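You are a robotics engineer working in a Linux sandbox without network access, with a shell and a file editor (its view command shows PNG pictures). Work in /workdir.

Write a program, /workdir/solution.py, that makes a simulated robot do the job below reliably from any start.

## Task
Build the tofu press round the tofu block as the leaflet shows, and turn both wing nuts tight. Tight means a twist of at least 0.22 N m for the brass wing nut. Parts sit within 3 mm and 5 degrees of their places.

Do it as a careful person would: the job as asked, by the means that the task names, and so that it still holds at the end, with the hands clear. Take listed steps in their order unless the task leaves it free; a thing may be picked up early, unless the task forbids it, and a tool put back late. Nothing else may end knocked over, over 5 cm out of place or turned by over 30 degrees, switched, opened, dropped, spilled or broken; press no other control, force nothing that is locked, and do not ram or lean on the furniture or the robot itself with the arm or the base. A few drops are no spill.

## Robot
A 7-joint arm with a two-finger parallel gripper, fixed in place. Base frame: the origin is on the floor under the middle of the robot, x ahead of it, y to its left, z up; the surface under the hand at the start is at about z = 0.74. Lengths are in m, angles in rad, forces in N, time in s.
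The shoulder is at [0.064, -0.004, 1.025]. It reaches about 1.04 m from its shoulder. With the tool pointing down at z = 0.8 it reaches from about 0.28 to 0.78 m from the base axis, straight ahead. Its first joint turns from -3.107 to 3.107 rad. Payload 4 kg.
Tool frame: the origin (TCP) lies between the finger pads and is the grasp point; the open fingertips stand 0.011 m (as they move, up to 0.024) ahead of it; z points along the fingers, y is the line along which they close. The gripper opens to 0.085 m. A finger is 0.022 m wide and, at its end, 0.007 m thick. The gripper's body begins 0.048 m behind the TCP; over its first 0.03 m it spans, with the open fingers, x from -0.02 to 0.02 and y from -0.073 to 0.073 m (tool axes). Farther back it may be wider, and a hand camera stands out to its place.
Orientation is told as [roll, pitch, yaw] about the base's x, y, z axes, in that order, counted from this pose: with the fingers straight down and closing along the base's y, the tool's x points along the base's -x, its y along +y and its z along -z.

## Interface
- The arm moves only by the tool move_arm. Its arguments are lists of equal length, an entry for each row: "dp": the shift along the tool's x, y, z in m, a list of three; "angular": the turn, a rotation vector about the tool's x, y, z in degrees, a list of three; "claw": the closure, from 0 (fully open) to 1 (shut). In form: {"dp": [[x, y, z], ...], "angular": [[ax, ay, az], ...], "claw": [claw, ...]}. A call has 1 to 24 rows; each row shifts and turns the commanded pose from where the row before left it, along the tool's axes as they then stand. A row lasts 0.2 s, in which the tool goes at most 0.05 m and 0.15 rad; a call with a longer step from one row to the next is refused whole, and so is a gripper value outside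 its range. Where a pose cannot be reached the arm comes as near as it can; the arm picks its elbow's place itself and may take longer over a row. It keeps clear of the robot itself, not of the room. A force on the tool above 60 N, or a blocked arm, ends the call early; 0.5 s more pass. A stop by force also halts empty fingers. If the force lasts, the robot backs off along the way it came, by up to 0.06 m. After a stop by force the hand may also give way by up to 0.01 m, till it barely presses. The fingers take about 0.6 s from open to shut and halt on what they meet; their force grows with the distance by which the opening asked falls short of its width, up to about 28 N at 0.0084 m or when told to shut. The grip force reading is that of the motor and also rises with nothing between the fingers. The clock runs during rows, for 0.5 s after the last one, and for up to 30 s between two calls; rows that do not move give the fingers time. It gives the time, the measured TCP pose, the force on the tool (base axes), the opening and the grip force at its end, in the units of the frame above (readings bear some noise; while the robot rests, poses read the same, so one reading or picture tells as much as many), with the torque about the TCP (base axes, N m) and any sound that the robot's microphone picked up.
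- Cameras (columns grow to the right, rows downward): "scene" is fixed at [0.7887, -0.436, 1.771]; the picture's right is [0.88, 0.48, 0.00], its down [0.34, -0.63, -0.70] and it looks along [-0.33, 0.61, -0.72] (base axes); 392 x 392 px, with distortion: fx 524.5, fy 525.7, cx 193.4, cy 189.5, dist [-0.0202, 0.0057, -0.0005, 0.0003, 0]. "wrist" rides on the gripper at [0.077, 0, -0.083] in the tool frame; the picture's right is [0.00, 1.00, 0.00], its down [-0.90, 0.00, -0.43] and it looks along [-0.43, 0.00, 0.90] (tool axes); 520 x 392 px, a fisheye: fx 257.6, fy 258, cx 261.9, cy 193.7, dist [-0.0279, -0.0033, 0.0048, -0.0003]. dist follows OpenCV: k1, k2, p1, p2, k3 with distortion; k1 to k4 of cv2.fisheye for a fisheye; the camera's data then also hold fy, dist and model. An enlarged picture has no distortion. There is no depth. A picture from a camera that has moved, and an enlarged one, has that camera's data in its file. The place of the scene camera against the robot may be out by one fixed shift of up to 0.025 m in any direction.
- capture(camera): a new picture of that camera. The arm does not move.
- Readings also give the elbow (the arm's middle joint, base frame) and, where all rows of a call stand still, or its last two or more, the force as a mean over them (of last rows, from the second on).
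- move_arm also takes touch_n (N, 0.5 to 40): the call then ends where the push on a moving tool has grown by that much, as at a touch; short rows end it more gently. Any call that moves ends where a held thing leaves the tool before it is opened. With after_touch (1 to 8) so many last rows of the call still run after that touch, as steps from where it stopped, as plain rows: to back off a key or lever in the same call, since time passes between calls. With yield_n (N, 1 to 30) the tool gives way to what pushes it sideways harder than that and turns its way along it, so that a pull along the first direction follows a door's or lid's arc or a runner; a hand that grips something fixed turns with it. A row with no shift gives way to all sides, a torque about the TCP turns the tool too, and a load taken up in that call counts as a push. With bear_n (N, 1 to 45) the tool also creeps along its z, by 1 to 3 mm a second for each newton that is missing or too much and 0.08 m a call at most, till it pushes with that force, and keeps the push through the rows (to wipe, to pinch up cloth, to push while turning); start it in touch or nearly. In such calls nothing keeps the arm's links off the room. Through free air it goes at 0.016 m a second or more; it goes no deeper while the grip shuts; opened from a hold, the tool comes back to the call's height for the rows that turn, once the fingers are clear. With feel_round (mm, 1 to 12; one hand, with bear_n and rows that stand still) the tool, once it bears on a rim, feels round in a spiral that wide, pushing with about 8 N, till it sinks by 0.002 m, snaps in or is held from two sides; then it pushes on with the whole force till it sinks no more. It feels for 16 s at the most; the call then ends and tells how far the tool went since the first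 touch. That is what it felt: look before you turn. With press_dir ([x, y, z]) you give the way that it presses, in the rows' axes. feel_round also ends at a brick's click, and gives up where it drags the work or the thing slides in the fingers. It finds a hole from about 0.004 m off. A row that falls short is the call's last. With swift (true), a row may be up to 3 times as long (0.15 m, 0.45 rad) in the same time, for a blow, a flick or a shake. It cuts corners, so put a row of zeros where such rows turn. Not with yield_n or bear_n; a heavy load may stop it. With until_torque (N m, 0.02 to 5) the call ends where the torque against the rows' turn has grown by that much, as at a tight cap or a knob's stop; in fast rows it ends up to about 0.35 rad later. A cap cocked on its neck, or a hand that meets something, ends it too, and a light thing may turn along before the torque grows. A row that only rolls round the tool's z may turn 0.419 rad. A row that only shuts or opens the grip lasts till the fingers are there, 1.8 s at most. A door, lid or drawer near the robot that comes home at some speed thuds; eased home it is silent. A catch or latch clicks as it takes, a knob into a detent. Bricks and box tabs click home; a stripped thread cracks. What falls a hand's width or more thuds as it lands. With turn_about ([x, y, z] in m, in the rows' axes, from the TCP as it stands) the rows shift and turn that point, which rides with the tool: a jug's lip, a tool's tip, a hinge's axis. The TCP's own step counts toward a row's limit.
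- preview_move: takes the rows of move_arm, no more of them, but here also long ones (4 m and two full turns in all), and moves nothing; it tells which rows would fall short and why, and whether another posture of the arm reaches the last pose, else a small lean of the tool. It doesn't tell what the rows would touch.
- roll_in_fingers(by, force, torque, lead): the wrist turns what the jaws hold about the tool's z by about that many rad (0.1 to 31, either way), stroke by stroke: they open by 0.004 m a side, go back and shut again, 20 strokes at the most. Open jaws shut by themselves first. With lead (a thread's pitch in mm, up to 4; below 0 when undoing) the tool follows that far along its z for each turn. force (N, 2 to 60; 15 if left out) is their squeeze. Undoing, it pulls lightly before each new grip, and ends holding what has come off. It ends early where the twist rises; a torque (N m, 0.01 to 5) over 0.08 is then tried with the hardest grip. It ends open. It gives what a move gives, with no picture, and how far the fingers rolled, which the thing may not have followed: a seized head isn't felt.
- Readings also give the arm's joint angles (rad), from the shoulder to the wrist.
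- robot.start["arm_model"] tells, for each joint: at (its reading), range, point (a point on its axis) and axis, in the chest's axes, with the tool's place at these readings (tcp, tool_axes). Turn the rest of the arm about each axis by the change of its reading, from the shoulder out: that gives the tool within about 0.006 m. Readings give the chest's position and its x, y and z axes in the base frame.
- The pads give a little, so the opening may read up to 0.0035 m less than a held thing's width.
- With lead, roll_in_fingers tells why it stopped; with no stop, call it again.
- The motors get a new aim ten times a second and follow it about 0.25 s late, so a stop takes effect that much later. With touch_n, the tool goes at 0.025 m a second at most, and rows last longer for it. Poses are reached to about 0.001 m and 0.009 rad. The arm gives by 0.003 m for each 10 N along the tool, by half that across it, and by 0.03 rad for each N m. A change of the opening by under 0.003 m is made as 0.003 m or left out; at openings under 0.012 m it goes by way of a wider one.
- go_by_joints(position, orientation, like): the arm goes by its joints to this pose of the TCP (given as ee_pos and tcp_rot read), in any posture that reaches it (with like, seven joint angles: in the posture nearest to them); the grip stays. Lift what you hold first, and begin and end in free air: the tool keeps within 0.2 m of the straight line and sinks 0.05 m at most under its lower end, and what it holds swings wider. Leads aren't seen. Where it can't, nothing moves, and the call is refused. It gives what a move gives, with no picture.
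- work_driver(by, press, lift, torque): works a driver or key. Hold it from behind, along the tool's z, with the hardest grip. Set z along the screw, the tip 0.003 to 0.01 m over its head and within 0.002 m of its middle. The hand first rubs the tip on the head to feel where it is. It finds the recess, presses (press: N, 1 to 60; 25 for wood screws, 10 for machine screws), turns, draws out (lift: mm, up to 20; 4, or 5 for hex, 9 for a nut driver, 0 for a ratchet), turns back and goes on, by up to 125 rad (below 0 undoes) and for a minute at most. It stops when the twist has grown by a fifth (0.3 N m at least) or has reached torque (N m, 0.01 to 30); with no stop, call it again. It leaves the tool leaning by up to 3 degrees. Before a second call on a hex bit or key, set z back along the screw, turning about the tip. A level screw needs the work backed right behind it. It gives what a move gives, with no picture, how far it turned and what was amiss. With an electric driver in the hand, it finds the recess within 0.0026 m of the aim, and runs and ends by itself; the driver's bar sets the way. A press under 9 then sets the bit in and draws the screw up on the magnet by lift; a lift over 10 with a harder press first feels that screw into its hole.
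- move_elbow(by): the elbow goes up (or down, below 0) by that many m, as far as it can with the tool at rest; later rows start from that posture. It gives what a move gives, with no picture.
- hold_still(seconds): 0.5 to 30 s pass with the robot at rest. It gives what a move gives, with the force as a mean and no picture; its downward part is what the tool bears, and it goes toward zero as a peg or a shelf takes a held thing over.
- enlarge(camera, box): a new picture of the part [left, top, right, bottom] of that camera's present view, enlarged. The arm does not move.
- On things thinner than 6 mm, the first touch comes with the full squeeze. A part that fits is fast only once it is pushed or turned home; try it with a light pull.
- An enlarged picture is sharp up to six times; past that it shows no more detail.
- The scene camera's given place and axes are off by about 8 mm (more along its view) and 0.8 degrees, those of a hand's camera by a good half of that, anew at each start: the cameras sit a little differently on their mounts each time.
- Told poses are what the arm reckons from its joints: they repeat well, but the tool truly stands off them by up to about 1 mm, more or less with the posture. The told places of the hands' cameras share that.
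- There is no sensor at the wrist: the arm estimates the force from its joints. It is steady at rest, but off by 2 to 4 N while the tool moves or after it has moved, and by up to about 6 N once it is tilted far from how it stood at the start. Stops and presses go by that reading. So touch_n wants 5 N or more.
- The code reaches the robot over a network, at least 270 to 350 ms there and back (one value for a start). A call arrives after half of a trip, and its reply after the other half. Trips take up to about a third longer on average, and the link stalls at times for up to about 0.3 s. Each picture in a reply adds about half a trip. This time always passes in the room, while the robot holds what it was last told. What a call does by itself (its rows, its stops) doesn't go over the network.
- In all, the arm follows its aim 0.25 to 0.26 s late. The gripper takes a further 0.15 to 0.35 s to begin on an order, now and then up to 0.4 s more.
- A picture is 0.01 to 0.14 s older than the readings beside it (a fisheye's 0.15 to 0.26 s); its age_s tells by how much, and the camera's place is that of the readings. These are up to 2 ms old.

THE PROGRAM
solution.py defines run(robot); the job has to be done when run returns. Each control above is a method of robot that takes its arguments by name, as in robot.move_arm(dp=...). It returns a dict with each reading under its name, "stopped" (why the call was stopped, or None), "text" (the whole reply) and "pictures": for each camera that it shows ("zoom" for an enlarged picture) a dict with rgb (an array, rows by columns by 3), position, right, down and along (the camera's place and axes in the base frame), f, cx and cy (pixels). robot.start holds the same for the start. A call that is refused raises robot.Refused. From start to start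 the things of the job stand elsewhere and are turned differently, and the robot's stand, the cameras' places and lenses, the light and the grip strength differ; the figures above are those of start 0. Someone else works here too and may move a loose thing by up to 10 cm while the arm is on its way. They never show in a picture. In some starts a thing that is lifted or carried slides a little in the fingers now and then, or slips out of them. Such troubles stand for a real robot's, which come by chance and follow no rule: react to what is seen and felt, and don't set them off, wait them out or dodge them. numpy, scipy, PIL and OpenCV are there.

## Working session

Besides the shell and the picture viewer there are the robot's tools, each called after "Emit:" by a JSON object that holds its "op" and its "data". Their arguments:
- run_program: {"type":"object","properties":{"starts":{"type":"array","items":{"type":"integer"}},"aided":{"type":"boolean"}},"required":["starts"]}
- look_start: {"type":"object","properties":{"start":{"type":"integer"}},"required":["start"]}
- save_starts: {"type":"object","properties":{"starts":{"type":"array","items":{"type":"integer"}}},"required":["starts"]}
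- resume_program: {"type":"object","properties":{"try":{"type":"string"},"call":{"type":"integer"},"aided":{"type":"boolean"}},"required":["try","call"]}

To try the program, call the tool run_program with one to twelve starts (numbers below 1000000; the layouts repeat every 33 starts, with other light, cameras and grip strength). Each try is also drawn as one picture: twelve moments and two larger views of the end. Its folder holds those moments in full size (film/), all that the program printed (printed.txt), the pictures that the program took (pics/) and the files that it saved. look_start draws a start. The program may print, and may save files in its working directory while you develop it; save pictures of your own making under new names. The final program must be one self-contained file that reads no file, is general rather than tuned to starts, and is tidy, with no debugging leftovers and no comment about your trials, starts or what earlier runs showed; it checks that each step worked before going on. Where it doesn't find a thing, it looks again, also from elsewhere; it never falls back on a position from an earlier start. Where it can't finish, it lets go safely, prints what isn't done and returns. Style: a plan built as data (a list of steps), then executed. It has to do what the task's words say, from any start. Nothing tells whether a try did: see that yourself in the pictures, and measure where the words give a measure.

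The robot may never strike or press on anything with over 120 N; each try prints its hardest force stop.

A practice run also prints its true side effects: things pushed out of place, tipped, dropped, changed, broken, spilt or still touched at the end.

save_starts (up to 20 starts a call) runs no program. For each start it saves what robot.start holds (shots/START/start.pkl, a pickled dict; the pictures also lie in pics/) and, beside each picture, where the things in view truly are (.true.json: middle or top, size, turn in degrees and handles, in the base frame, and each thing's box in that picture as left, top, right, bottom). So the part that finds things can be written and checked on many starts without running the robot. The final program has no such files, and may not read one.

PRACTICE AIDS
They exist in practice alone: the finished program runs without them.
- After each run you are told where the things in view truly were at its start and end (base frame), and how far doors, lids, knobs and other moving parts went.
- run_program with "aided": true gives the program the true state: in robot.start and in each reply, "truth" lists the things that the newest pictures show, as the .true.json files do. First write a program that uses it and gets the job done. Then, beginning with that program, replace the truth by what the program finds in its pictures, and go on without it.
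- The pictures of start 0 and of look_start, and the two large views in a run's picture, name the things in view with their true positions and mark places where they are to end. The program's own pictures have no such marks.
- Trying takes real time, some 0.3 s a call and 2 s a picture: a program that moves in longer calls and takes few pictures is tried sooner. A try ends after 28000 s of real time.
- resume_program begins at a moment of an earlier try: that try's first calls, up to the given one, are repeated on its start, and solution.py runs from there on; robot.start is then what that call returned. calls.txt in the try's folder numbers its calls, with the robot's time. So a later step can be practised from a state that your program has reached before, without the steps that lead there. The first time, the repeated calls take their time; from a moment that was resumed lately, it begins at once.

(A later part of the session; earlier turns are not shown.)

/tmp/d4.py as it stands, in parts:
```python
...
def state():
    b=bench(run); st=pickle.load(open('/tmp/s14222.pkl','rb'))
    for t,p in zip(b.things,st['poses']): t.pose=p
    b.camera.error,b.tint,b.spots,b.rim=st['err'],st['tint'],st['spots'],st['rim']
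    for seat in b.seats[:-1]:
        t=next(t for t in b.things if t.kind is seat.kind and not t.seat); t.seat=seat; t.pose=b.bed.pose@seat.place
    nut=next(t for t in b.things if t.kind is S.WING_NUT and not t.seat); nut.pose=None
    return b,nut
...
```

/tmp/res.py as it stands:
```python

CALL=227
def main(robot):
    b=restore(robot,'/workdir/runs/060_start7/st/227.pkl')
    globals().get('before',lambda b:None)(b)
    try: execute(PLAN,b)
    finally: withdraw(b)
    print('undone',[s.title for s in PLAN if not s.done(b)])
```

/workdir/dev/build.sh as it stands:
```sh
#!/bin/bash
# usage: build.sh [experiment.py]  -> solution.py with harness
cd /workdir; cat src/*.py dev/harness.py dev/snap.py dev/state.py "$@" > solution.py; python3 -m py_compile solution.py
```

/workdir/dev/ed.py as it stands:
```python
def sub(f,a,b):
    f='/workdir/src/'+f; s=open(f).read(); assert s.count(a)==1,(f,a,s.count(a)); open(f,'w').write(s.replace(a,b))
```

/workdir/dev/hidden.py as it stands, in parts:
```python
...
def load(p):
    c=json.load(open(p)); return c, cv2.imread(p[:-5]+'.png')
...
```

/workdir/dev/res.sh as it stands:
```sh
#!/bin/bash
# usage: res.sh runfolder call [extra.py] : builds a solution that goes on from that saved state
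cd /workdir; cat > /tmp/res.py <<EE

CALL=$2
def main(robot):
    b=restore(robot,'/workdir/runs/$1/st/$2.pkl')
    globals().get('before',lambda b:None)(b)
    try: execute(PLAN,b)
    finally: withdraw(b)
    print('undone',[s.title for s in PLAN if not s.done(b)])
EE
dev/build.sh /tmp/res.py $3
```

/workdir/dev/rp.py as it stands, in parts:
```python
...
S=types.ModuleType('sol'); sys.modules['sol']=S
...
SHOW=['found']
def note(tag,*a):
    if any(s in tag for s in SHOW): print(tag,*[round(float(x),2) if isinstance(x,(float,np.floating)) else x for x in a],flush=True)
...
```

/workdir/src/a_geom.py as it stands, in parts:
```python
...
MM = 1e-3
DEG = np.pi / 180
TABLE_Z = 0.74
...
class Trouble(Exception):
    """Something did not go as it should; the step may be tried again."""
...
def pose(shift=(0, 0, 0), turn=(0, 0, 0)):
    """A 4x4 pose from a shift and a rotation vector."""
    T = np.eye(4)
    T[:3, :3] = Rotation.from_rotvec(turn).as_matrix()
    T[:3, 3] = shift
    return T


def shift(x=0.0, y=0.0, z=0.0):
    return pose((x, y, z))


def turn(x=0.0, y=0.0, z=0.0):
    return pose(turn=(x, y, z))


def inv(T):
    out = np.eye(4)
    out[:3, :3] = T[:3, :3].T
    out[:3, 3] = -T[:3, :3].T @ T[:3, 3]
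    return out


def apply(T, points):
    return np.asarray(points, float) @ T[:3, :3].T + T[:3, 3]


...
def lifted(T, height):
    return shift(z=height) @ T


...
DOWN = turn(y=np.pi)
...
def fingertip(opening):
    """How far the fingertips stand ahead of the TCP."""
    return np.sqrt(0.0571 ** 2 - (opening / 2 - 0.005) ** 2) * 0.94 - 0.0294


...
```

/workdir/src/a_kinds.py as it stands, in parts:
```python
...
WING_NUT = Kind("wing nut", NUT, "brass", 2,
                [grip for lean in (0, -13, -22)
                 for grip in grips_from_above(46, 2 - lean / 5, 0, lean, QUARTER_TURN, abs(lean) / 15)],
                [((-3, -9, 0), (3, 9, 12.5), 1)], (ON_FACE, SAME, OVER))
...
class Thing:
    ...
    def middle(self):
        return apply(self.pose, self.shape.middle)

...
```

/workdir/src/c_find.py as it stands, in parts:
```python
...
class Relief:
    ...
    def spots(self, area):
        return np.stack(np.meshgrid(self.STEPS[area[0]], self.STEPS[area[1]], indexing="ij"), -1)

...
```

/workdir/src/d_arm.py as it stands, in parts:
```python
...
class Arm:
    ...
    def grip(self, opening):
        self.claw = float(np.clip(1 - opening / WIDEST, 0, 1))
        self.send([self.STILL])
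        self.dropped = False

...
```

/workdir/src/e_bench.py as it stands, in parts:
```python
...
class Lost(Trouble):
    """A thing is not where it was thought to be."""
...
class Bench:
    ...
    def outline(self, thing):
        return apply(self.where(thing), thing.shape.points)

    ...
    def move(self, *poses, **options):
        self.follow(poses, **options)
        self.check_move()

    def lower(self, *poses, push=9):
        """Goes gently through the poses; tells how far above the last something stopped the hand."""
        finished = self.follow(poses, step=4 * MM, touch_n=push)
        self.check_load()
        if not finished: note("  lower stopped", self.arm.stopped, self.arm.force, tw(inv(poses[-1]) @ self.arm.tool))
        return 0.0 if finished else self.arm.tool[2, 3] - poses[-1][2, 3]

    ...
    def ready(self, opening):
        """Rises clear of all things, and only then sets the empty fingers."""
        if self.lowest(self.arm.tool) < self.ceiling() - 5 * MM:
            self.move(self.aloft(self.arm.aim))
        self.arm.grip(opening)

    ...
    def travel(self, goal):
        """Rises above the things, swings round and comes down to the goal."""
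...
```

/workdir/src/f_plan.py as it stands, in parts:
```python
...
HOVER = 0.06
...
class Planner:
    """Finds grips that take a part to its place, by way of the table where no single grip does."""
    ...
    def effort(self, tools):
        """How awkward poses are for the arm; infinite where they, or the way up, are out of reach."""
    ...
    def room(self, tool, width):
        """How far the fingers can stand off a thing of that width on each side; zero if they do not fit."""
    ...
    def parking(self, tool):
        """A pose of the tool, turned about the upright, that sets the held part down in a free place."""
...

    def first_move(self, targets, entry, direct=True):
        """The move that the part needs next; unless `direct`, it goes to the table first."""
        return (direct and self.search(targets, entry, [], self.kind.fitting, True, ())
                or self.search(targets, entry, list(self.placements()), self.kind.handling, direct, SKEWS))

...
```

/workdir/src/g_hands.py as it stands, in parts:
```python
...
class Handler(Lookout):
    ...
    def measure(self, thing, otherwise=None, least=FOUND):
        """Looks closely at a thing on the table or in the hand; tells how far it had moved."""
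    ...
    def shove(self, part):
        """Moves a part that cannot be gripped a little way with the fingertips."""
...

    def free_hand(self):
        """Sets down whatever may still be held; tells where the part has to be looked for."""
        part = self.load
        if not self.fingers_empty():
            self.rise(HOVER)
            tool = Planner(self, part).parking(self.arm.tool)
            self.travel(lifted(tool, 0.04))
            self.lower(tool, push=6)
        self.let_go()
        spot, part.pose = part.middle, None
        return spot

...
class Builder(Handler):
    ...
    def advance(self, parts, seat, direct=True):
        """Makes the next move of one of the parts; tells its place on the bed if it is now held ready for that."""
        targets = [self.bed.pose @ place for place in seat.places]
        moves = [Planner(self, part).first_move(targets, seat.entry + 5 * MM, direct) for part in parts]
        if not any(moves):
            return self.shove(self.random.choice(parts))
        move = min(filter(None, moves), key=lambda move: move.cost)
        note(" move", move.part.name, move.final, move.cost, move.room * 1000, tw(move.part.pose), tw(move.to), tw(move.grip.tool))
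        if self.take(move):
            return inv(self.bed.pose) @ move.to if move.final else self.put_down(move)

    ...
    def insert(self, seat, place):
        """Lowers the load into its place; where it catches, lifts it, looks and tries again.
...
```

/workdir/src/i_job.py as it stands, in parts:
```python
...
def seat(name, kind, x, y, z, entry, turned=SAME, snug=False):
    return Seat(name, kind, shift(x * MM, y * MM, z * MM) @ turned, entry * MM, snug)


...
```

```bash
cd /workdir && python3 - <<'EOF'
import re,sys,pickle,os
sys.path.insert(0,'dev'); sys.path.insert(0,'/tmp')
from rp import *
import d4
L=[l.split() for l in open('runs/069_start14222/calls.txt')]
shots=[(int(l[0]),float(l[1]),l[3]) for l in L if l[3] in('capture','enlarge')]
s=''.join(x[2][0] for x in shots)
m=[m for m in re.finditer('c{7}e',s)]
print([(shots[x.start()][:2]) for x in m[:4]])
first=next(x for x in m if shots[x.start()][0]>200)
print([x for x in shots[first.start()-18:first.start()+1]])
b,nut=d4.state(); st0=pickle.load(open('shots/14222/start.pkl','rb'))
call=shots[first.start()-1][0]
os.makedirs('runs/069_start14222/st',exist_ok=True)
pickle.dump(dict(things=[(t.pose,t.seat and t.seat.name,t.seat is S.FIRST_NUT) for t in b.things],error=b.camera.error,rim=b.rim,tint=b.tint,spots=b.spots.astype('f4'),claw=0.0,start=st0),open(f'runs/069_start14222/st/{call}.pkl','wb'))
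print('call',call); open('/tmp/call','w').write(str(call))
EOF
cat > /tmp/before.py <<'EOF'

def before(b):
    b.table=b.spots[::25,:2]
EOF
dev/res.sh 069_start14222 $(cat /tmp/call) /tmp/before.py && echo built
```

```text
[(5, 14.8), (998, 2188.9), (1047, 2291.7), (1117, 2445.2)]
[(940, 2057.7, 'capture'), (941, 2058.1, 'enlarge'), (944, 2064.2, 'capture'), (945, 2064.6, 'enlarge'), (951, 2076.7, 'capture'), (952, 2077.2, 'enlarge'), (955, 2082.2, 'capture'), (956, 2082.7, 'enlarge'), (963, 2112.9, 'enlarge'), (968, 2122.4, 'enlarge'), (976, 2143.4, 'capture'), (977, 2143.9, 'enlarge'), (983, 2156.1, 'capture'), (984, 2156.6, 'enlarge'), (987, 2162.2, 'capture'), (988, 2162.7, 'enlarge'), (993, 2172.6, 'capture'), (994, 2173.1, 'enlarge'), (998, 2188.9, 'capture')]
call 994
built
```

Emit:
{"op": "resume_program", "data": {"try": "069_start14222", "call": 994}}

```text
start 14222: the program ran to its end; ended at 7242 s after 2350 calls; force stops 0; side effects: none; picture: runs/071_start14222/film.png
truly, at the start (base frame, m): steel press bed middle [0.233, 0.402, 0.805], turned -47.0 degrees; slatted drain board middle [0.495, 0.403, 0.747], turned -104.0 degrees; firm tofu block middle [0.462, 0.162, 0.765], turned -53.0 degrees; long side board middle [0.291, 0.639, 0.78], turned -49.0 degrees; long side board middle [0.329, 0.672, 0.78], turned -49.0 degrees; short end board middle [0.215, 0.574, 0.776], turned -49.0 degrees; short end board middle [0.253, 0.607, 0.776], turned -49.0 degrees; press lid middle [0.67, 0.143, 0.755], turned 53.0 degrees; dark cross bar middle [0.707, 0.381, 0.747], turned -51.0 degrees; brass wing nut middle [0.344, 0.489, 0.749], turned -81.0 degrees; brass wing nut middle [0.043, 0.704, 0.749], turned -160.0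 degrees
truly, at the end (base frame, m): steel press bed middle [0.233, 0.402, 0.805], turned -47.0 degrees; firm tofu block middle [0.232, 0.402, 0.792], turned 133.0 degrees; long side board middle [0.26, 0.426, 0.788], turned -48.0 degrees; long side board middle [0.207, 0.378, 0.788], turned 132.0 degrees; short end board middle [0.27, 0.362, 0.792], turned -137.0 degrees; short end board middle [0.197, 0.442, 0.792], turned 42.0 degrees; press lid middle [0.233, 0.401, 0.828], turned 133.0 degrees; dark cross bar middle [0.232, 0.402, 0.851], turned 133.0 degrees; brass wing nut middle [0.293, 0.337, 0.87], turned 58.0 degrees; brass wing nut middle [0.25, 0.701, 0.759], turned -58.0 degrees; board rack middle [0.246, 0.647, 0.749], turned -38.0 degrees; leaflet middle [0.545, 0.764, 0.873], turned -47.0 degrees
While finding all parts: the wing nut cannot be found.
While fitting the second wing nut: the wing nut had to be pushed free.
While fitting the second wing nut: the wing nut can be neither gripped nor pushed.
While fitting the second wing nut: the wing nut can be neither gripped nor pushed.
While fitting the second wing nut: the wing nut can be neither gripped nor pushed.
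While fitting the second wing nut: the wing nut can be neither gripped nor pushed.
While fitting the second wing nut: the wing nut can be neither gripped nor pushed.
While fitting the second wing nut: the wing nut can be neither gripped nor pushed.
While fitting the second wing nut: the wing nut can be neither gripped nor pushed.
While fitting the second wing nut: the wing nut can be neither gripped nor pushed.
While fitting the second wing nut: the wing nut can be neither gripped nor pushed.
While fitting the second wing nut: the wing nut can be neither gripped nor pushed.
While fitting the second wing nut: the wing nut can be neither gripped nor pushed.
While fitting the second wing nut: the wing nut can be neither gripped nor pushed.
While fitting the second wing nut: the wing nut can be neither gripped nor pushed.
While fitting the second wing nut: the wing nut can be neither gripped nor pushed.
While fitting the second wing nut: the wing nut can be neither gripped nor pushed.
While fitting the second wing nut: the wing nut can be neither gripped nor pushed.
While fitting the second wing nut: the wing nut can be neither gripped nor pushed.
While fitting the second wing nut: the wing nut can be neither gripped nor pushed.
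While fitting the second wing nut: the wing nut can be neither gripped nor pushed.
undone ['fitting the second wing nut', 'tightening the second wing nut', 'checking the finished press']
```

```bash
cd /workdir && r=$(ls -d runs/*_start14222 | tail -1) && echo $r && grep -v -E "cand|posture|sighting|squeeze" $r/note.txt | cut -c1-150 | head -70
```

```text
runs/071_start14222
STEP finding all parts 2
  found wing nut 1.05 1.2 [297.89, 674.49, 754.07, -68.49, -35.94, 112.96]
  confirm rack 0.55 [-0.03, 0.96, -0.26, -0.02, 0.06, 0.18]
  review #1
TROUBLE the wing nut cannot be found 49
  found wing nut 1.06 1.2 [298.06, 674.15, 753.69, 29.84, -57.51, -46.29]
  confirm press bed 0.53 [0.03, -0.14, 0.29, 0.01, 0.05, -0.38]
  seated cross bar 0.13 [0.82, 0.81, 0.81, 0.8] [-0.31, -0.86, 104.13, -0.05, 0.09, 0.19]
  confirm rack 0.57 [-0.27, -0.07, -0.21, -0.02, 0.06, -0.03]
  review #2
  found wing nut 1.06 1.2 [298.17, 674.84, 752.93, -68.36, -35.95, 113.63]
  confirm rack 0.56 [0.22, -0.1, 0.05, 0.09, 0.11, -0.01]
  review #3
STEP finding all parts 124
  found wing nut 1.09 1.2 [298.0, 674.73, 753.3, -67.93, -35.51, 113.31]
  confirm wing nut 0.69 [0.09, -0.02, 0.03, -0.0, -0.29, -0.0]
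  confirm rack 0.57 [0.0, 0.09, -0.01, -0.04, 0.06, -0.01]
  review #4
STEP fitting the second wing nut 170
 shove wing nut [297.96, 674.82, 753.29, -67.67, -35.66, 113.51] [309.24, 652.47, 784.41, -68.88, 166.3, 0.0] [273.88, 687.82, 784.41, -68.88, 166.3, 
  measure #5 wing nut 0.93 [0.83, -0.16, 0.61, -0.03, 0.56, -0.0]
TROUBLE the wing nut had to be pushed free 177
  confirm rack 0.2 [-0.22, 0.22, -0.04, -0.01, -0.0, 0.08]
  found wing nut 1.05 1.45 [262.67, 703.63, 754.77, -81.91, -52.95, 121.54]
  found rack 1.27 1.45 [250.4, 651.63, 738.85, -0.91, 0.6, 142.49]
  found wing nut 1.41 1.45 [260.76, 702.52, 753.49, -67.89, -45.02, 122.16]
  found rack 1.42 1.45 [245.62, 645.37, 738.59, -0.79, 0.42, 142.27]
  found wing nut 1.35 1.2 [261.09, 702.67, 753.31, 37.1, -56.14, -33.9]
  found rack 1.27 1.2 [250.36, 651.61, 738.73, -0.91, 0.6, 142.5]
  review #6
STEP fitting the second wing nut 204
TROUBLE the wing nut can be neither gripped nor pushed 204
  confirm rack 0.42 [0.19, 0.03, 0.37, -0.06, -0.05, 0.01]
  found wing nut 1.16 1.2 [260.55, 702.24, 753.9, 35.35, -53.9, -36.28]
  review #7
  found wing nut 1.03 1.2 [260.74, 701.96, 753.82, -67.33, -42.79, 121.1]
  confirm rack 0.42 [-0.53, -0.29, 0.09, 0.02, -0.12, -0.24]
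  review #8
STEP finding all parts 276
  found wing nut 1.11 1.2 [260.91, 702.14, 753.59, 34.5, -54.26, -36.83]
  confirm wing nut 0.75 [0.0, -0.0, -0.0, -0.0, -0.09, 0.0]
  confirm rack 0.43 [0.47, -0.14, 0.14, 0.04, -0.1, 0.07]
  review #9
STEP fitting the second wing nut 322
TROUBLE the wing nut can be neither gripped nor pushed 322
  confirm rack 0.43 [0.29, 0.4, 0.57, 0.04, -0.1, 0.0]
  found wing nut 1.15 1.2 [260.52, 702.2, 754.07, -67.12, -43.67, 122.12]
  review #10
  found wing nut 1.13 1.2 [260.51, 702.39, 753.55, 35.49, -53.79, -35.94]
  confirm rack 0.42 [-0.01, -0.17, -0.37, 0.04, -0.06, 0.0]
  review #11
STEP finding all parts 396
  found wing nut 1.15 1.2 [260.61, 702.25, 753.48, -66.31, -43.07, 122.0]
  confirm wing nut 0.79 [-0.01, -0.0, 0.01, 0.0, 0.03, -0.0]
  confirm rack 0.41 [-0.12, -0.06, -0.07, -0.04, -0.03, 0.01]
  review #12
STEP fitting the second wing nut 442
TROUBLE the wing nut can be neither gripped nor pushed 442
  confirm rack 0.43 [0.06, 0.15, 0.34, 0.05, -0.05, -0.02]
  found wing nut 1.14 1.2 [260.43, 702.13, 754.03, -66.46, -43.55, 122.07]
  review #13
  found wing nut 1.11 1.2 [260.66, 702.04, 753.33, 34.36, -52.95, -37.19]
  confirm rack 0.42 [-0.16, -0.08, 0.05, -0.02, -0.03, 0.01]
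  review #14
STEP finding all parts 517
  found wing nut 1.12 1.2 [260.66, 701.9, 753.91, -66.47, -41.93, 121.94]
  confirm wing nut 0.74 [-0.0, 0.0, 0.01, 0.0, 0.01, -0.0]
  confirm rack 0.43 [-0.01, -0.04, 0.04, -0.0, -0.02, 0.06]
  review #15
STEP fitting the second wing nut 563
```

```bash
cd /workdir/dev && python3 - <<'EOF'
from ed import sub
sub('f_plan.py','''    def first_move(self, targets, entry, direct=True):''','''    def rough_pinch(self, random):
        """An upright pinch on whatever sticks out of the part, as tool pose, width and room; None if there is none."""
        points, options = apply(self.part.pose, self.part.shape.points), []
        heights = np.arange(points[:, 2].min(), points[:, 2].max() - 4 * MM, 1.5 * MM)
        for z, yaw, aside in itertools.product(heights, np.arange(24) * 15 * DEG, np.array([0, -6, 6]) * MM):
            tips = shift(*self.part.middle[:2], z) @ turn(z=yaw) @ shift(aside) @ DOWN
            local = apply(inv(tips), points)
            inset = np.minimum(11 * MM - abs(local[:, 0]), -local[:, 2])
            local, inset = local[inset > 0], inset[inset > 0]
            if inset.max(initial=0) < 3 * MM:
                continue
            low, high = local[:, 1].min(), local[:, 1].max()
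            first, second = (abs(local[:, 1] - side) < 0.6 * MM for side in (low, high))
            slant = cdist(local[first, ::2], local[second, ::2]).min() / (high - low + MM)
            hold = min(inset[first].max(), inset[second].max())
            tool = tips @ shift(0, (low + high) / 2, -fingertip(high - low))
            if slant < 0.7 and (room := self.room(tool, high - low)):
                cost = 4 * slant + 4 * MM / (hold + MM) + self.effort(tool) / 5 + 0.7 * random.random()
                options.append((cost, (tool, high - low, room)))
        cost, pinch = min(options, key=lambda option: option[0], default=(np.inf, None))
        note("  pinch", len(options), cost)
        return pinch if cost < np.inf else None

    def first_move(self, targets, entry, direct=True):''')
sub('g_hands.py','''    def free_hand(self):''','''    def pluck(self, part, tool, width, room):
        """Takes hold of a part anyhow, so that it can be set down on the table and looked at afresh."""
        self.ready(width + 2 * room)
        self.travel(lifted(tool, HOVER))
        expected = part.middle
        if self.measure(part) < 5 * MM:
            tool = shift(*(part.middle - expected)[:2]) @ tool
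            self.move(lifted(tool, 0.03))
            self.lower(tool, push=6)
            self.arm.grip(0)
            note("  pluck", width * 1000, self.arm.opening * 1000, tw(tool), tw(inv(tool) @ self.arm.tool))
            if self.arm.opening < MM:
                self.arm.grip(width + 2 * room)
                raise Lost(part, "is not between the fingers")
            part.pose, part.held, part.seat = inv(self.arm.tool) @ part.pose, True, None
            self.load, self.width, self.barred = part, self.arm.opening, set()
            raise Trouble(f"the {part.name} had to be plucked out")

    def dislodge(self, part):
        """Moves a part that offers no proper grip. A push would drag along whatever a nut has lodged in."""
        lodged = part.kind is WING_NUT and self.outline(part)[:, 2].min() > TABLE_Z + 2.5 * MM
        if lodged and (pinch := Planner(self, part).rough_pinch(self.random)):
            self.pluck(part, *pinch)
        else:
            self.shove(part)

    def free_hand(self):''')
sub('g_hands.py','return self.shove(self.random.choice(parts))','return self.dislodge(self.random.choice(parts))')
EOF
cd /workdir && cat > /tmp/d8.py <<'EOF'
import sys,time; sys.path.insert(0,'/workdir/dev'); sys.path.insert(0,'/tmp')
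from rp import *
import rp, d4
b,nut=d4.state(); rp.SHOW[:]=['pinch']
nut.pose=S.pose(np.array([297.96,674.82,753.29])/1000,np.radians([-67.67,-35.66,113.51]))
print('z range',b.outline(nut)[:,2].min(),b.outline(nut)[:,2].max())
for k in range(4):
    t=time.time(); tool,w,room=S.Planner(b,nut).rough_pinch(b.random)
    print(S.tw(tool),'width',round(w*1000,1),'room',room,'tips z',round(tool[2,3]-S.fingertip(w),4),'s',round(time.time()-t,1))
nut.pose=S.inv(tool)@nut.pose; nut.held=True; b.width=w; b.load=nut; b.arm.tool=S.lifted(tool,0.06)
print('park',S.tw(S.Planner(b,nut).parking(b.arm.tool)))
EOF
python3 /tmp/d8.py; cat > /tmp/before.py <<'EOF'

ATTEMPTS=6
def before(b):
    b.table=b.spots[::25,:2]
    nut=next(t for t in b.things if t.pose is None)
    nut.pose=pose(np.array([297.96,674.82,753.29])/1000,np.radians([-67.67,-35.66,113.51]))
    global PLAN
    PLAN=PLAN[:-2]
EOF
dev/res.sh 069_start14222 994 /tmp/before.py && echo built
```

```text
z range 0.7453446015914589 0.7775269545054944
  pinch 572 1.39
[ 290.  663.  792. -180.    0. -135.] width 12.9 room 0.009000000000000001 tips z 0.7678 s 1.0
  pinch 572 1.09
[291. 665. 794. 180.   0.  60.] width 13.1 room 0.009000000000000001 tips z 0.7693 s 0.6
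  pinch 572 1.09
[291. 665. 794. 180.   0.  60.] width 13.1 room 0.009000000000000001 tips z 0.7693 s 0.6
  pinch 572 1.33
[290. 663. 792. 180.   0.  45.] width 12.9 room 0.009000000000000001 tips z 0.7678 s 0.6
park [431. 478. 788. 180.   0.  45.]
built
```

```bash
cd /workdir; wc -l src/*.py solution.py; cat dev/res.sh; ls runs | tail -8; free -m
```

```text
   286 src/a_geom.py
   169 src/a_kinds.py
   274 src/b_vision.py
   309 src/c_find.py
   191 src/d_arm.py
   381 src/e_bench.py
   220 src/f_plan.py
   307 src/g_hands.py
   131 src/h_nuts.py
   125 src/i_job.py
  2483 solution.py
  4876 total
#!/bin/bash
# usage: res.sh runfolder call [extra.py] : builds a solution that goes on from that saved state
cd /workdir; cat > /tmp/res.py <<EE

CALL=$2
def main(robot):
    b=restore(robot,'/workdir/runs/$1/st/$2.pkl')
    globals().get('before',lambda b:None)(b)
    try: execute(PLAN,b)
    finally: withdraw(b)
    print('undone',[s.title for s in PLAN if not s.done(b)])
EE
dev/build.sh /tmp/res.py $3
069_start12234
069_start12565
069_start12896
069_start13227
069_start13558
069_start13891
069_start14222
071_start14222
               total        used        free      shared  buff/cache   available
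Mem:            3987         486        3237          13         580        3500
Swap:              0           0           0
```

```bash
cd /workdir; diff -r src_bak_069 src
```

```text
diff -r src_bak_069/a_kinds.py src/a_kinds.py
162c162
<         self.held, self.seat, self.tight, self.squeezed = False, None, False, False
---
>         self.held, self.seat, self.tight, self.squeezed, self.misses = False, None, False, False, 0
diff -r src_bak_069/c_find.py src/c_find.py
150,151c150,151
< def table_rim(overheads):
<     """The table top's outline, as the lines that bound it."""
---
> def table_spots(overheads):
>     """The places where the views show the bare table top."""
157,159c157
<     if sizes.max() < 300:
<         raise Trouble("the table cannot be made out")
<     return ConvexHull(spots[(sizes > 0.1 * sizes.max())[patches]][:, :2]).equations
---
>     return spots[(sizes > max(0.1 * sizes.max(), 30))[patches]][:, :2]
diff -r src_bak_069/e_bench.py src/e_bench.py
190c190
< CLEAR, SURE, ABSENT = 1.45, 1.2, 0.45
---
> CLEAR, SURE, FAINT, ABSENT = 1.45, 1.2, 0.98, 0.45
203c203
<         self.tint = self.spots = self.rim = None
---
>         self.tint = self.table = self.spots = self.rim = None
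230a231,239
>     def map_table(self, views):
>         """Takes in more of the table, which is oblong, as the area to search; each survey looks farther out."""
>         self.table = np.vstack([self.table, table_spots([Overhead(view, self.tint) for view in views])])
>         if len(self.table) < 300:
>             raise Trouble("the table cannot be made out")
>         rim = ConvexHull(cv2.boxPoints(cv2.minAreaRect(np.float32(self.table)))).equations
>         spots = square((0, 0), 1.1, 551).reshape(-1, 3)
>         self.spots = spots[inside(rim, spots) > -0.02 * min(self.surveys - 1, 6)]
> 
232c241,244
<         """Finds things in views, the clear ones first, so that a doubtful one does not take another's place."""
---
>         """Finds things in views, the clear ones first, so that a doubtful one does not take another's place.
> 
>         A thing that has been missed again and again may lie half hidden, so a fainter fit will then do.
>         """
240c252
<                 if merit < least:
---
>                 if merit < (least if least > SURE else max(SURE - 0.06 * thing.misses, FAINT)):
241a254,255
>                 else:
>                     thing.misses = 0
249,251c263,264
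<         self.tint = table_tint(samples, np.median(samples, axis=0))
<         spots = square((0, 0), 1.1, 551).reshape(-1, 3)
<         self.spots = spots[inside(table_rim([Overhead(view, self.tint) for view in views]), spots) > 0]
---
>         self.tint, self.table = table_tint(samples, np.median(samples, axis=0)), np.empty((0, 2))
>         self.map_table(views)
257a271
>         self.map_table(views + wide)
359a374
>             self.map_table(views)
364a380
>                     thing.misses += 1
diff -r src_bak_069/f_plan.py src/f_plan.py
130a131,153
>     def rough_pinch(self, random):
>         """An upright pinch on whatever sticks out of the part, as tool pose, width and room; None if there is none."""
>         points, options = apply(self.part.pose, self.part.shape.points), []
>         heights = np.arange(points[:, 2].min(), points[:, 2].max() - 4 * MM, 1.5 * MM)
>         for z, yaw, aside in itertools.product(heights, np.arange(24) * 15 * DEG, np.array([0, -6, 6]) * MM):
>             tips = shift(*self.part.middle[:2], z) @ turn(z=yaw) @ shift(aside) @ DOWN
>             local = apply(inv(tips), points)
>             inset = np.minimum(11 * MM - abs(local[:, 0]), -local[:, 2])
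>             local, inset = local[inset > 0], inset[inset > 0]
>             if inset.max(initial=0) < 3 * MM:
>                 continue
>             low, high = local[:, 1].min(), local[:, 1].max()
>             first, second = (abs(local[:, 1] - side) < 0.6 * MM for side in (low, high))
>             slant = cdist(local[first, ::2], local[second, ::2]).min() / (high - low + MM)
>             hold = min(inset[first].max(), inset[second].max())
>             tool = tips @ shift(0, (low + high) / 2, -fingertip(high - low))
>             if slant < 0.7 and (room := self.room(tool, high - low)):
>                 cost = 4 * slant + 4 * MM / (hold + MM) + self.effort(tool) / 5 + 0.7 * random.random()
>                 options.append((cost, (tool, high - low, room)))
>         cost, pinch = min(options, key=lambda option: option[0], default=(np.inf, None))
>         note("  pinch", len(options), cost)
>         return pinch if cost < np.inf else None
> 
diff -r src_bak_069/g_hands.py src/g_hands.py
105a106,131
>     def pluck(self, part, tool, width, room):
>         """Takes hold of a part anyhow, so that it can be set down on the table and looked at afresh."""
>         self.ready(width + 2 * room)
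>         self.travel(lifted(tool, HOVER))
>         expected = part.middle
>         if self.measure(part) < 5 * MM:
>             tool = shift(*(part.middle - expected)[:2]) @ tool
>             self.move(lifted(tool, 0.03))
>             self.lower(tool, push=6)
>             self.arm.grip(0)
>             note("  pluck", width * 1000, self.arm.opening * 1000, tw(tool), tw(inv(tool) @ self.arm.tool))
>             if self.arm.opening < MM:
>                 self.arm.grip(width + 2 * room)
>                 raise Lost(part, "is not between the fingers")
>             part.pose, part.held, part.seat = inv(self.arm.tool) @ part.pose, True, None
>             self.load, self.width, self.barred = part, self.arm.opening, set()
>             raise Trouble(f"the {part.name} had to be plucked out")
> 
>     def dislodge(self, part):
>         """Moves a part that offers no proper grip. A push would drag along whatever a nut has lodged in."""
>         lodged = part.kind is WING_NUT and self.outline(part)[:, 2].min() > TABLE_Z + 2.5 * MM
>         if lodged and (pinch := Planner(self, part).rough_pinch(self.random)):
>             self.pluck(part, *pinch)
>         else:
>             self.shove(part)
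> 
158c184
<             return self.shove(self.random.choice(parts))
---
>             return self.dislodge(self.random.choice(parts))
```

Emit:
{"op": "resume_program", "data": {"try": "069_start14222", "call": 994}}

```text
start 14222: the program ran to its end; ended at 3454 s after 559 calls; force stops 0; side effects: none; picture: runs/072_start14222/film.png
truly, at the start (base frame, m): steel press bed middle [0.233, 0.402, 0.805], turned -47.0 degrees; slatted drain board middle [0.495, 0.403, 0.747], turned -104.0 degrees; firm tofu block middle [0.462, 0.162, 0.765], turned -53.0 degrees; long side board middle [0.291, 0.639, 0.78], turned -49.0 degrees; long side board middle [0.329, 0.672, 0.78], turned -49.0 degrees; short end board middle [0.215, 0.574, 0.776], turned -49.0 degrees; short end board middle [0.253, 0.607, 0.776], turned -49.0 degrees; press lid middle [0.67, 0.143, 0.755], turned 53.0 degrees; dark cross bar middle [0.707, 0.381, 0.747], turned -51.0 degrees; brass wing nut middle [0.344, 0.489, 0.749], turned -81.0 degrees; brass wing nut middle [0.043, 0.704, 0.749], turned -160.0 degrees
truly, at the end (base frame, m): steel press bed middle [0.233, 0.402, 0.805], turned -48.0 degrees; firm tofu block middle [0.232, 0.402, 0.792], turned 132.0 degrees; long side board middle [0.26, 0.426, 0.788], turned -48.0 degrees; long side board middle [0.207, 0.378, 0.788], turned 132.0 degrees; short end board middle [0.269, 0.362, 0.792], turned -138.0 degrees; short end board middle [0.197, 0.442, 0.792], turned 42.0 degrees; press lid middle [0.233, 0.401, 0.828], turned 132.0 degrees; dark cross bar middle [0.232, 0.402, 0.851], turned 132.0 degrees; brass wing nut middle [0.292, 0.337, 0.87], turned 49.0 degrees; brass wing nut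 middle [0.174, 0.467, 0.877], turned 163.0 degrees; board rack middle [0.269, 0.623, 0.749], turned -49.0 degrees
While fitting the second wing nut: the wing nut had to be plucked out.
While fitting the second wing nut: the wing nut slipped out of the fingers.
While finding all parts: the wing nut cannot be found.
While finding all parts: the wing nut cannot be found.
A wing nut is down on the bar with a twist of 0.64 N m.
While fitting the second wing nut: the wing nut is not where it was.
undone []
```

```bash
cd /workdir; grep -v -E "cand|posture" runs/072_start14222/note.txt | cut -c1-220 | head -150
```

```text
STEP fitting the second wing nut 2
  pinch 572 1.39
  measure #1 wing nut 0.94 [0.28, -0.09, 0.6, -0.03, 1.03, 0.0]
  pluck 12.87 12.7 [289.79, 663.19, 792.1, -68.88, 166.3, 0.0] [-0.37, -0.64, 0.2, -0.17, 0.0, -0.09]
TROUBLE the wing nut had to be plucked out 10
TROUBLE the wing nut slipped out of the fingers 16
  found wing nut 1.61 1.2 [438.11, 504.86, 753.3, -101.4, 65.09, -40.91]
  confirm press bed 0.44 [0.76, -0.02, 0.0, 0.01, -0.01, -0.01]
  seated cross bar 0.12 [0.85, 0.92, 0.93, 0.93] [-0.52, -2.19, 103.46, -1.88, 0.95, -0.72]
  found wing nut 0.76 1.2 [439.52, 504.92, 763.55, -117.1, 68.6, -40.13]
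  seated wing nut 0.17 [0.25, 0.3, 0.2, 0.29] [87.55, -0.14, 128.65, 0.19, -1.21, -0.31]
  confirm wing nut 0.81 [-0.07, 0.04, 0.03, -0.0, -0.02, 0.0]
  confirm rack 0.46 [1.22, 1.15, 0.47, 0.02, 0.06, 0.4]
  review #2
  found wing nut 0.93 1.2 [438.74, 505.13, 759.53, 78.66, 115.56, 62.31]
  confirm wing nut 0.79 [-0.08, -0.05, -0.0, -0.0, 0.12, 0.0]
  confirm rack 0.66 [0.51, 1.75, -0.1, 0.04, 0.1, -0.14]
  review #3
STEP finding all parts 87
  found wing nut 0.97 1.2 [438.72, 506.16, 758.6, 76.23, 114.46, 59.27]
  confirm wing nut 0.81 [-0.1, -0.24, -0.21, -0.01, 0.21, 0.01]
  confirm rack 0.64 [-0.05, -0.01, -0.06, 0.02, 0.15, -0.02]
  review #4
TROUBLE the wing nut cannot be found 135
  found wing nut 1.05 1.2 [292.07, 336.79, 858.33, 0.0, 0.02, 57.28]
  confirm press bed 0.63 [-1.0, -0.43, 0.14, 0.02, 0.03, -0.51]
  seated cross bar 0.06 [0.87, 0.88, 0.88, 0.87] [-1.22, -0.81, 103.88, -0.16, 0.33, 0.24]
  confirm wing nut 0.76 [0.13, 0.13, 0.19, -0.0, -0.31, -0.01]
  review #5
  found wing nut 0.82 1.2 [439.21, 505.86, 762.12, -115.1, 73.52, -36.69]
  confirm wing nut 0.83 [0.14, -0.1, 0.09, -0.01, 0.06, 0.01]
  confirm rack 0.67 [-0.27, -0.13, 0.1, 0.01, 0.16, 0.06]
  review #6
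STEP finding all parts 208
  found wing nut 0.74 1.2 [436.96, 509.5, 763.14, -114.7, 85.74, -46.24]
  confirm wing nut 0.83 [0.07, 0.08, -0.01, -0.0, 0.14, 0.01]
  confirm rack 0.71 [0.14, 0.37, -0.03, 0.05, 0.1, -0.0]
  review #7
TROUBLE the wing nut cannot be found 256
  found wing nut 1.04 1.2 [292.22, 336.87, 858.36, 0.01, -0.0, 58.3]
  confirm press bed 0.69 [0.13, -0.1, 0.2, -0.01, 0.01, -0.05]
  seated cross bar 0.07 [0.91, 0.91, 0.91, 0.9] [-0.86, -0.59, 103.82, -0.01, 0.15, 0.32]
  confirm wing nut 0.7 [0.02, 0.03, -0.07, 0.0, -0.0, 0.16]
  confirm wing nut 0.72 [0.06, 0.0, -0.21, -0.01, -0.31, -0.01]
  review #8
STEP fitting the first wing nut 283
  confirm press bed 0.81 [-0.34, 0.54, 0.29, -0.01, -0.06, 0.24]
  seated wing nut 0.07 [0.69, 0.73, 0.7, 0.71] [87.34, 0.3, 117.67, 1.47, 0.56, 106.53]
  review #9
STEP tightening the first wing nut 307
  stance [0.0, 0.0, 90.0] 0.45
  nut #10 0.89 [-0.3, -1.31, -0.07, -0.0, 0.0, 0.27] 117.58
    draw 0.44 0.0 124.05 23.6
    draw 0.74 2.0 125.5 24.0
    draw 0.69 2.0 125.5 24.0
    draw 0.83 4.0 127.16 24.4
    draw 0.78 4.0 127.16 24.0
    draw 0.77 4.0 127.16 24.0
    draw 0.73 4.0 127.16 23.6
    draw 0.71 4.0 127.16 23.6
    draw 0.7 4.0 127.16 23.6
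    draw 0.69 4.0 127.16 23.2
    draw 0.86 6.0 129.16 24.0
    draw 0.81 6.0 129.16 24.0
    draw 0.79 6.0 129.16 23.6
    draw 0.78 6.0 129.16 23.6
    draw 0.75 6.0 129.16 23.6
    draw 0.74 6.0 129.16 23.6
    draw 0.73 6.0 129.16 23.6
    draw 0.73 6.0 129.16 23.2
    draw 0.74 6.0 129.16 23.2
    draw 0.72 6.0 129.16 23.2
    draw 0.73 6.0 129.16 23.2
    draw 0.73 6.0 129.16 23.2
    draw 0.68 6.0 129.16 23.2
    draw 0.86 8.0 131.16 23.6
    draw 0.81 8.0 131.16 23.6
    draw 0.81 8.0 131.16 23.6
    draw 0.79 8.0 131.16 23.2
    draw 0.79 8.0 131.16 23.2
    draw 0.79 8.0 131.16 23.2
    draw 0.78 8.0 131.16 23.2
    draw 0.79 8.0 131.16 23.2
    draw 0.77 8.0 131.16 23.2
    draw 0.78 8.0 131.16 23.2
    draw 0.75 8.0 131.16 22.8
    draw 0.75 8.0 131.16 22.8
    draw 0.75 8.0 131.16 22.8
    draw 0.75 8.0 131.16 22.8
    draw 0.75 8.0 131.16 22.8
    draw 0.76 8.0 131.16 22.8
    draw 0.76 8.0 131.16 22.8
    draw 0.76 8.0 131.16 22.8
    draw 0.75 8.0 131.16 22.8
    draw 0.74 8.0 131.16 22.8
    draw 0.75 8.0 131.16 22.8
    draw 0.75 8.0 131.16 22.8
    draw 0.76 8.0 131.16 22.8
    draw 0.76 8.0 131.16 22.8
    draw 0.74 8.0 131.16 22.8
    draw 0.75 8.0 131.16 22.8
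    draw 0.74 8.0 131.16 22.8
    draw 0.75 8.0 131.16 22.8
    draw 0.74 8.0 131.16 22.8
    draw 0.75 8.0 131.16 22.8
    draw 0.75 8.0 131.16 22.8
    draw 0.73 8.0 131.16 22.8
    draw 0.73 8.0 131.16 22.8
    draw 0.73 8.0 131.16 22.8
    draw 0.86 8.0 131.16 22.8
    draw 0.78 8.0 131.16 22.8
    draw 0.78 8.0 131.16 22.8
    draw 0.77 8.0 131.16 22.8
    draw 0.77 8.0 131.16 22.8
    draw 0.75 8.0 131.16 22.8
    draw 0.74 8.0 131.16 22.8
    draw 0.76 8.0 131.16 22.8
    draw 0.75 8.0 131.16 22.8
    draw 0.76 8.0 131.16 22.8
    draw 0.76 8.0 131.16 22.8
    draw 0.74 8.0 131.16 22.8
    draw 0.74 8.0 131.16 22.8
    draw 0.74 8.0 131.16 22.3
    draw 0.76 8.0 131.16 22.3
    draw 0.74 8.0 131.16 22.3
    draw 0.75 8.0 131.16 22.3
    draw 0.75 8.0 131.16 22.3
    draw 0.74 8.0 131.16 22.3
    draw 0.74 8.0 131.16 22.3
    draw 0.73 8.0 131.16 22.3
    draw 0.73 8.0 131.16 22.3
    draw 0.72 8.0 131.16 22.3
    draw 0.74 8.0 131.16 22.3
    draw 0.74 8.0 131.16 22.3
    draw 0.74 8.0 131.16 22.3
    draw 0.74 8.0 131.16 22.3
    draw 0.72 8.0 131.16 22.3
    draw 0.72 8.0 131.16 22.3
    draw 0.72 8.0 131.16 22.3
    draw 0.73 8.0 131.16 22.3
    draw 0.73 8.0 131.16 22.3
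    draw 0.73 8.0 131.16 22.3
    draw 0.71 8.0 131.16 22.3
    draw 0.71 8.0 131.16 22.3
    draw 0.71 8.0 131.16 22.3
    draw 0.71 8.0 131.16 22.3
    draw 0.72 8.0 131.16 22.3
    draw 0.71 8.0 131.16 22.3
    draw 0.72 8.0 131.16 22.3
    draw 0.73 8.0 131.16 22.3
```

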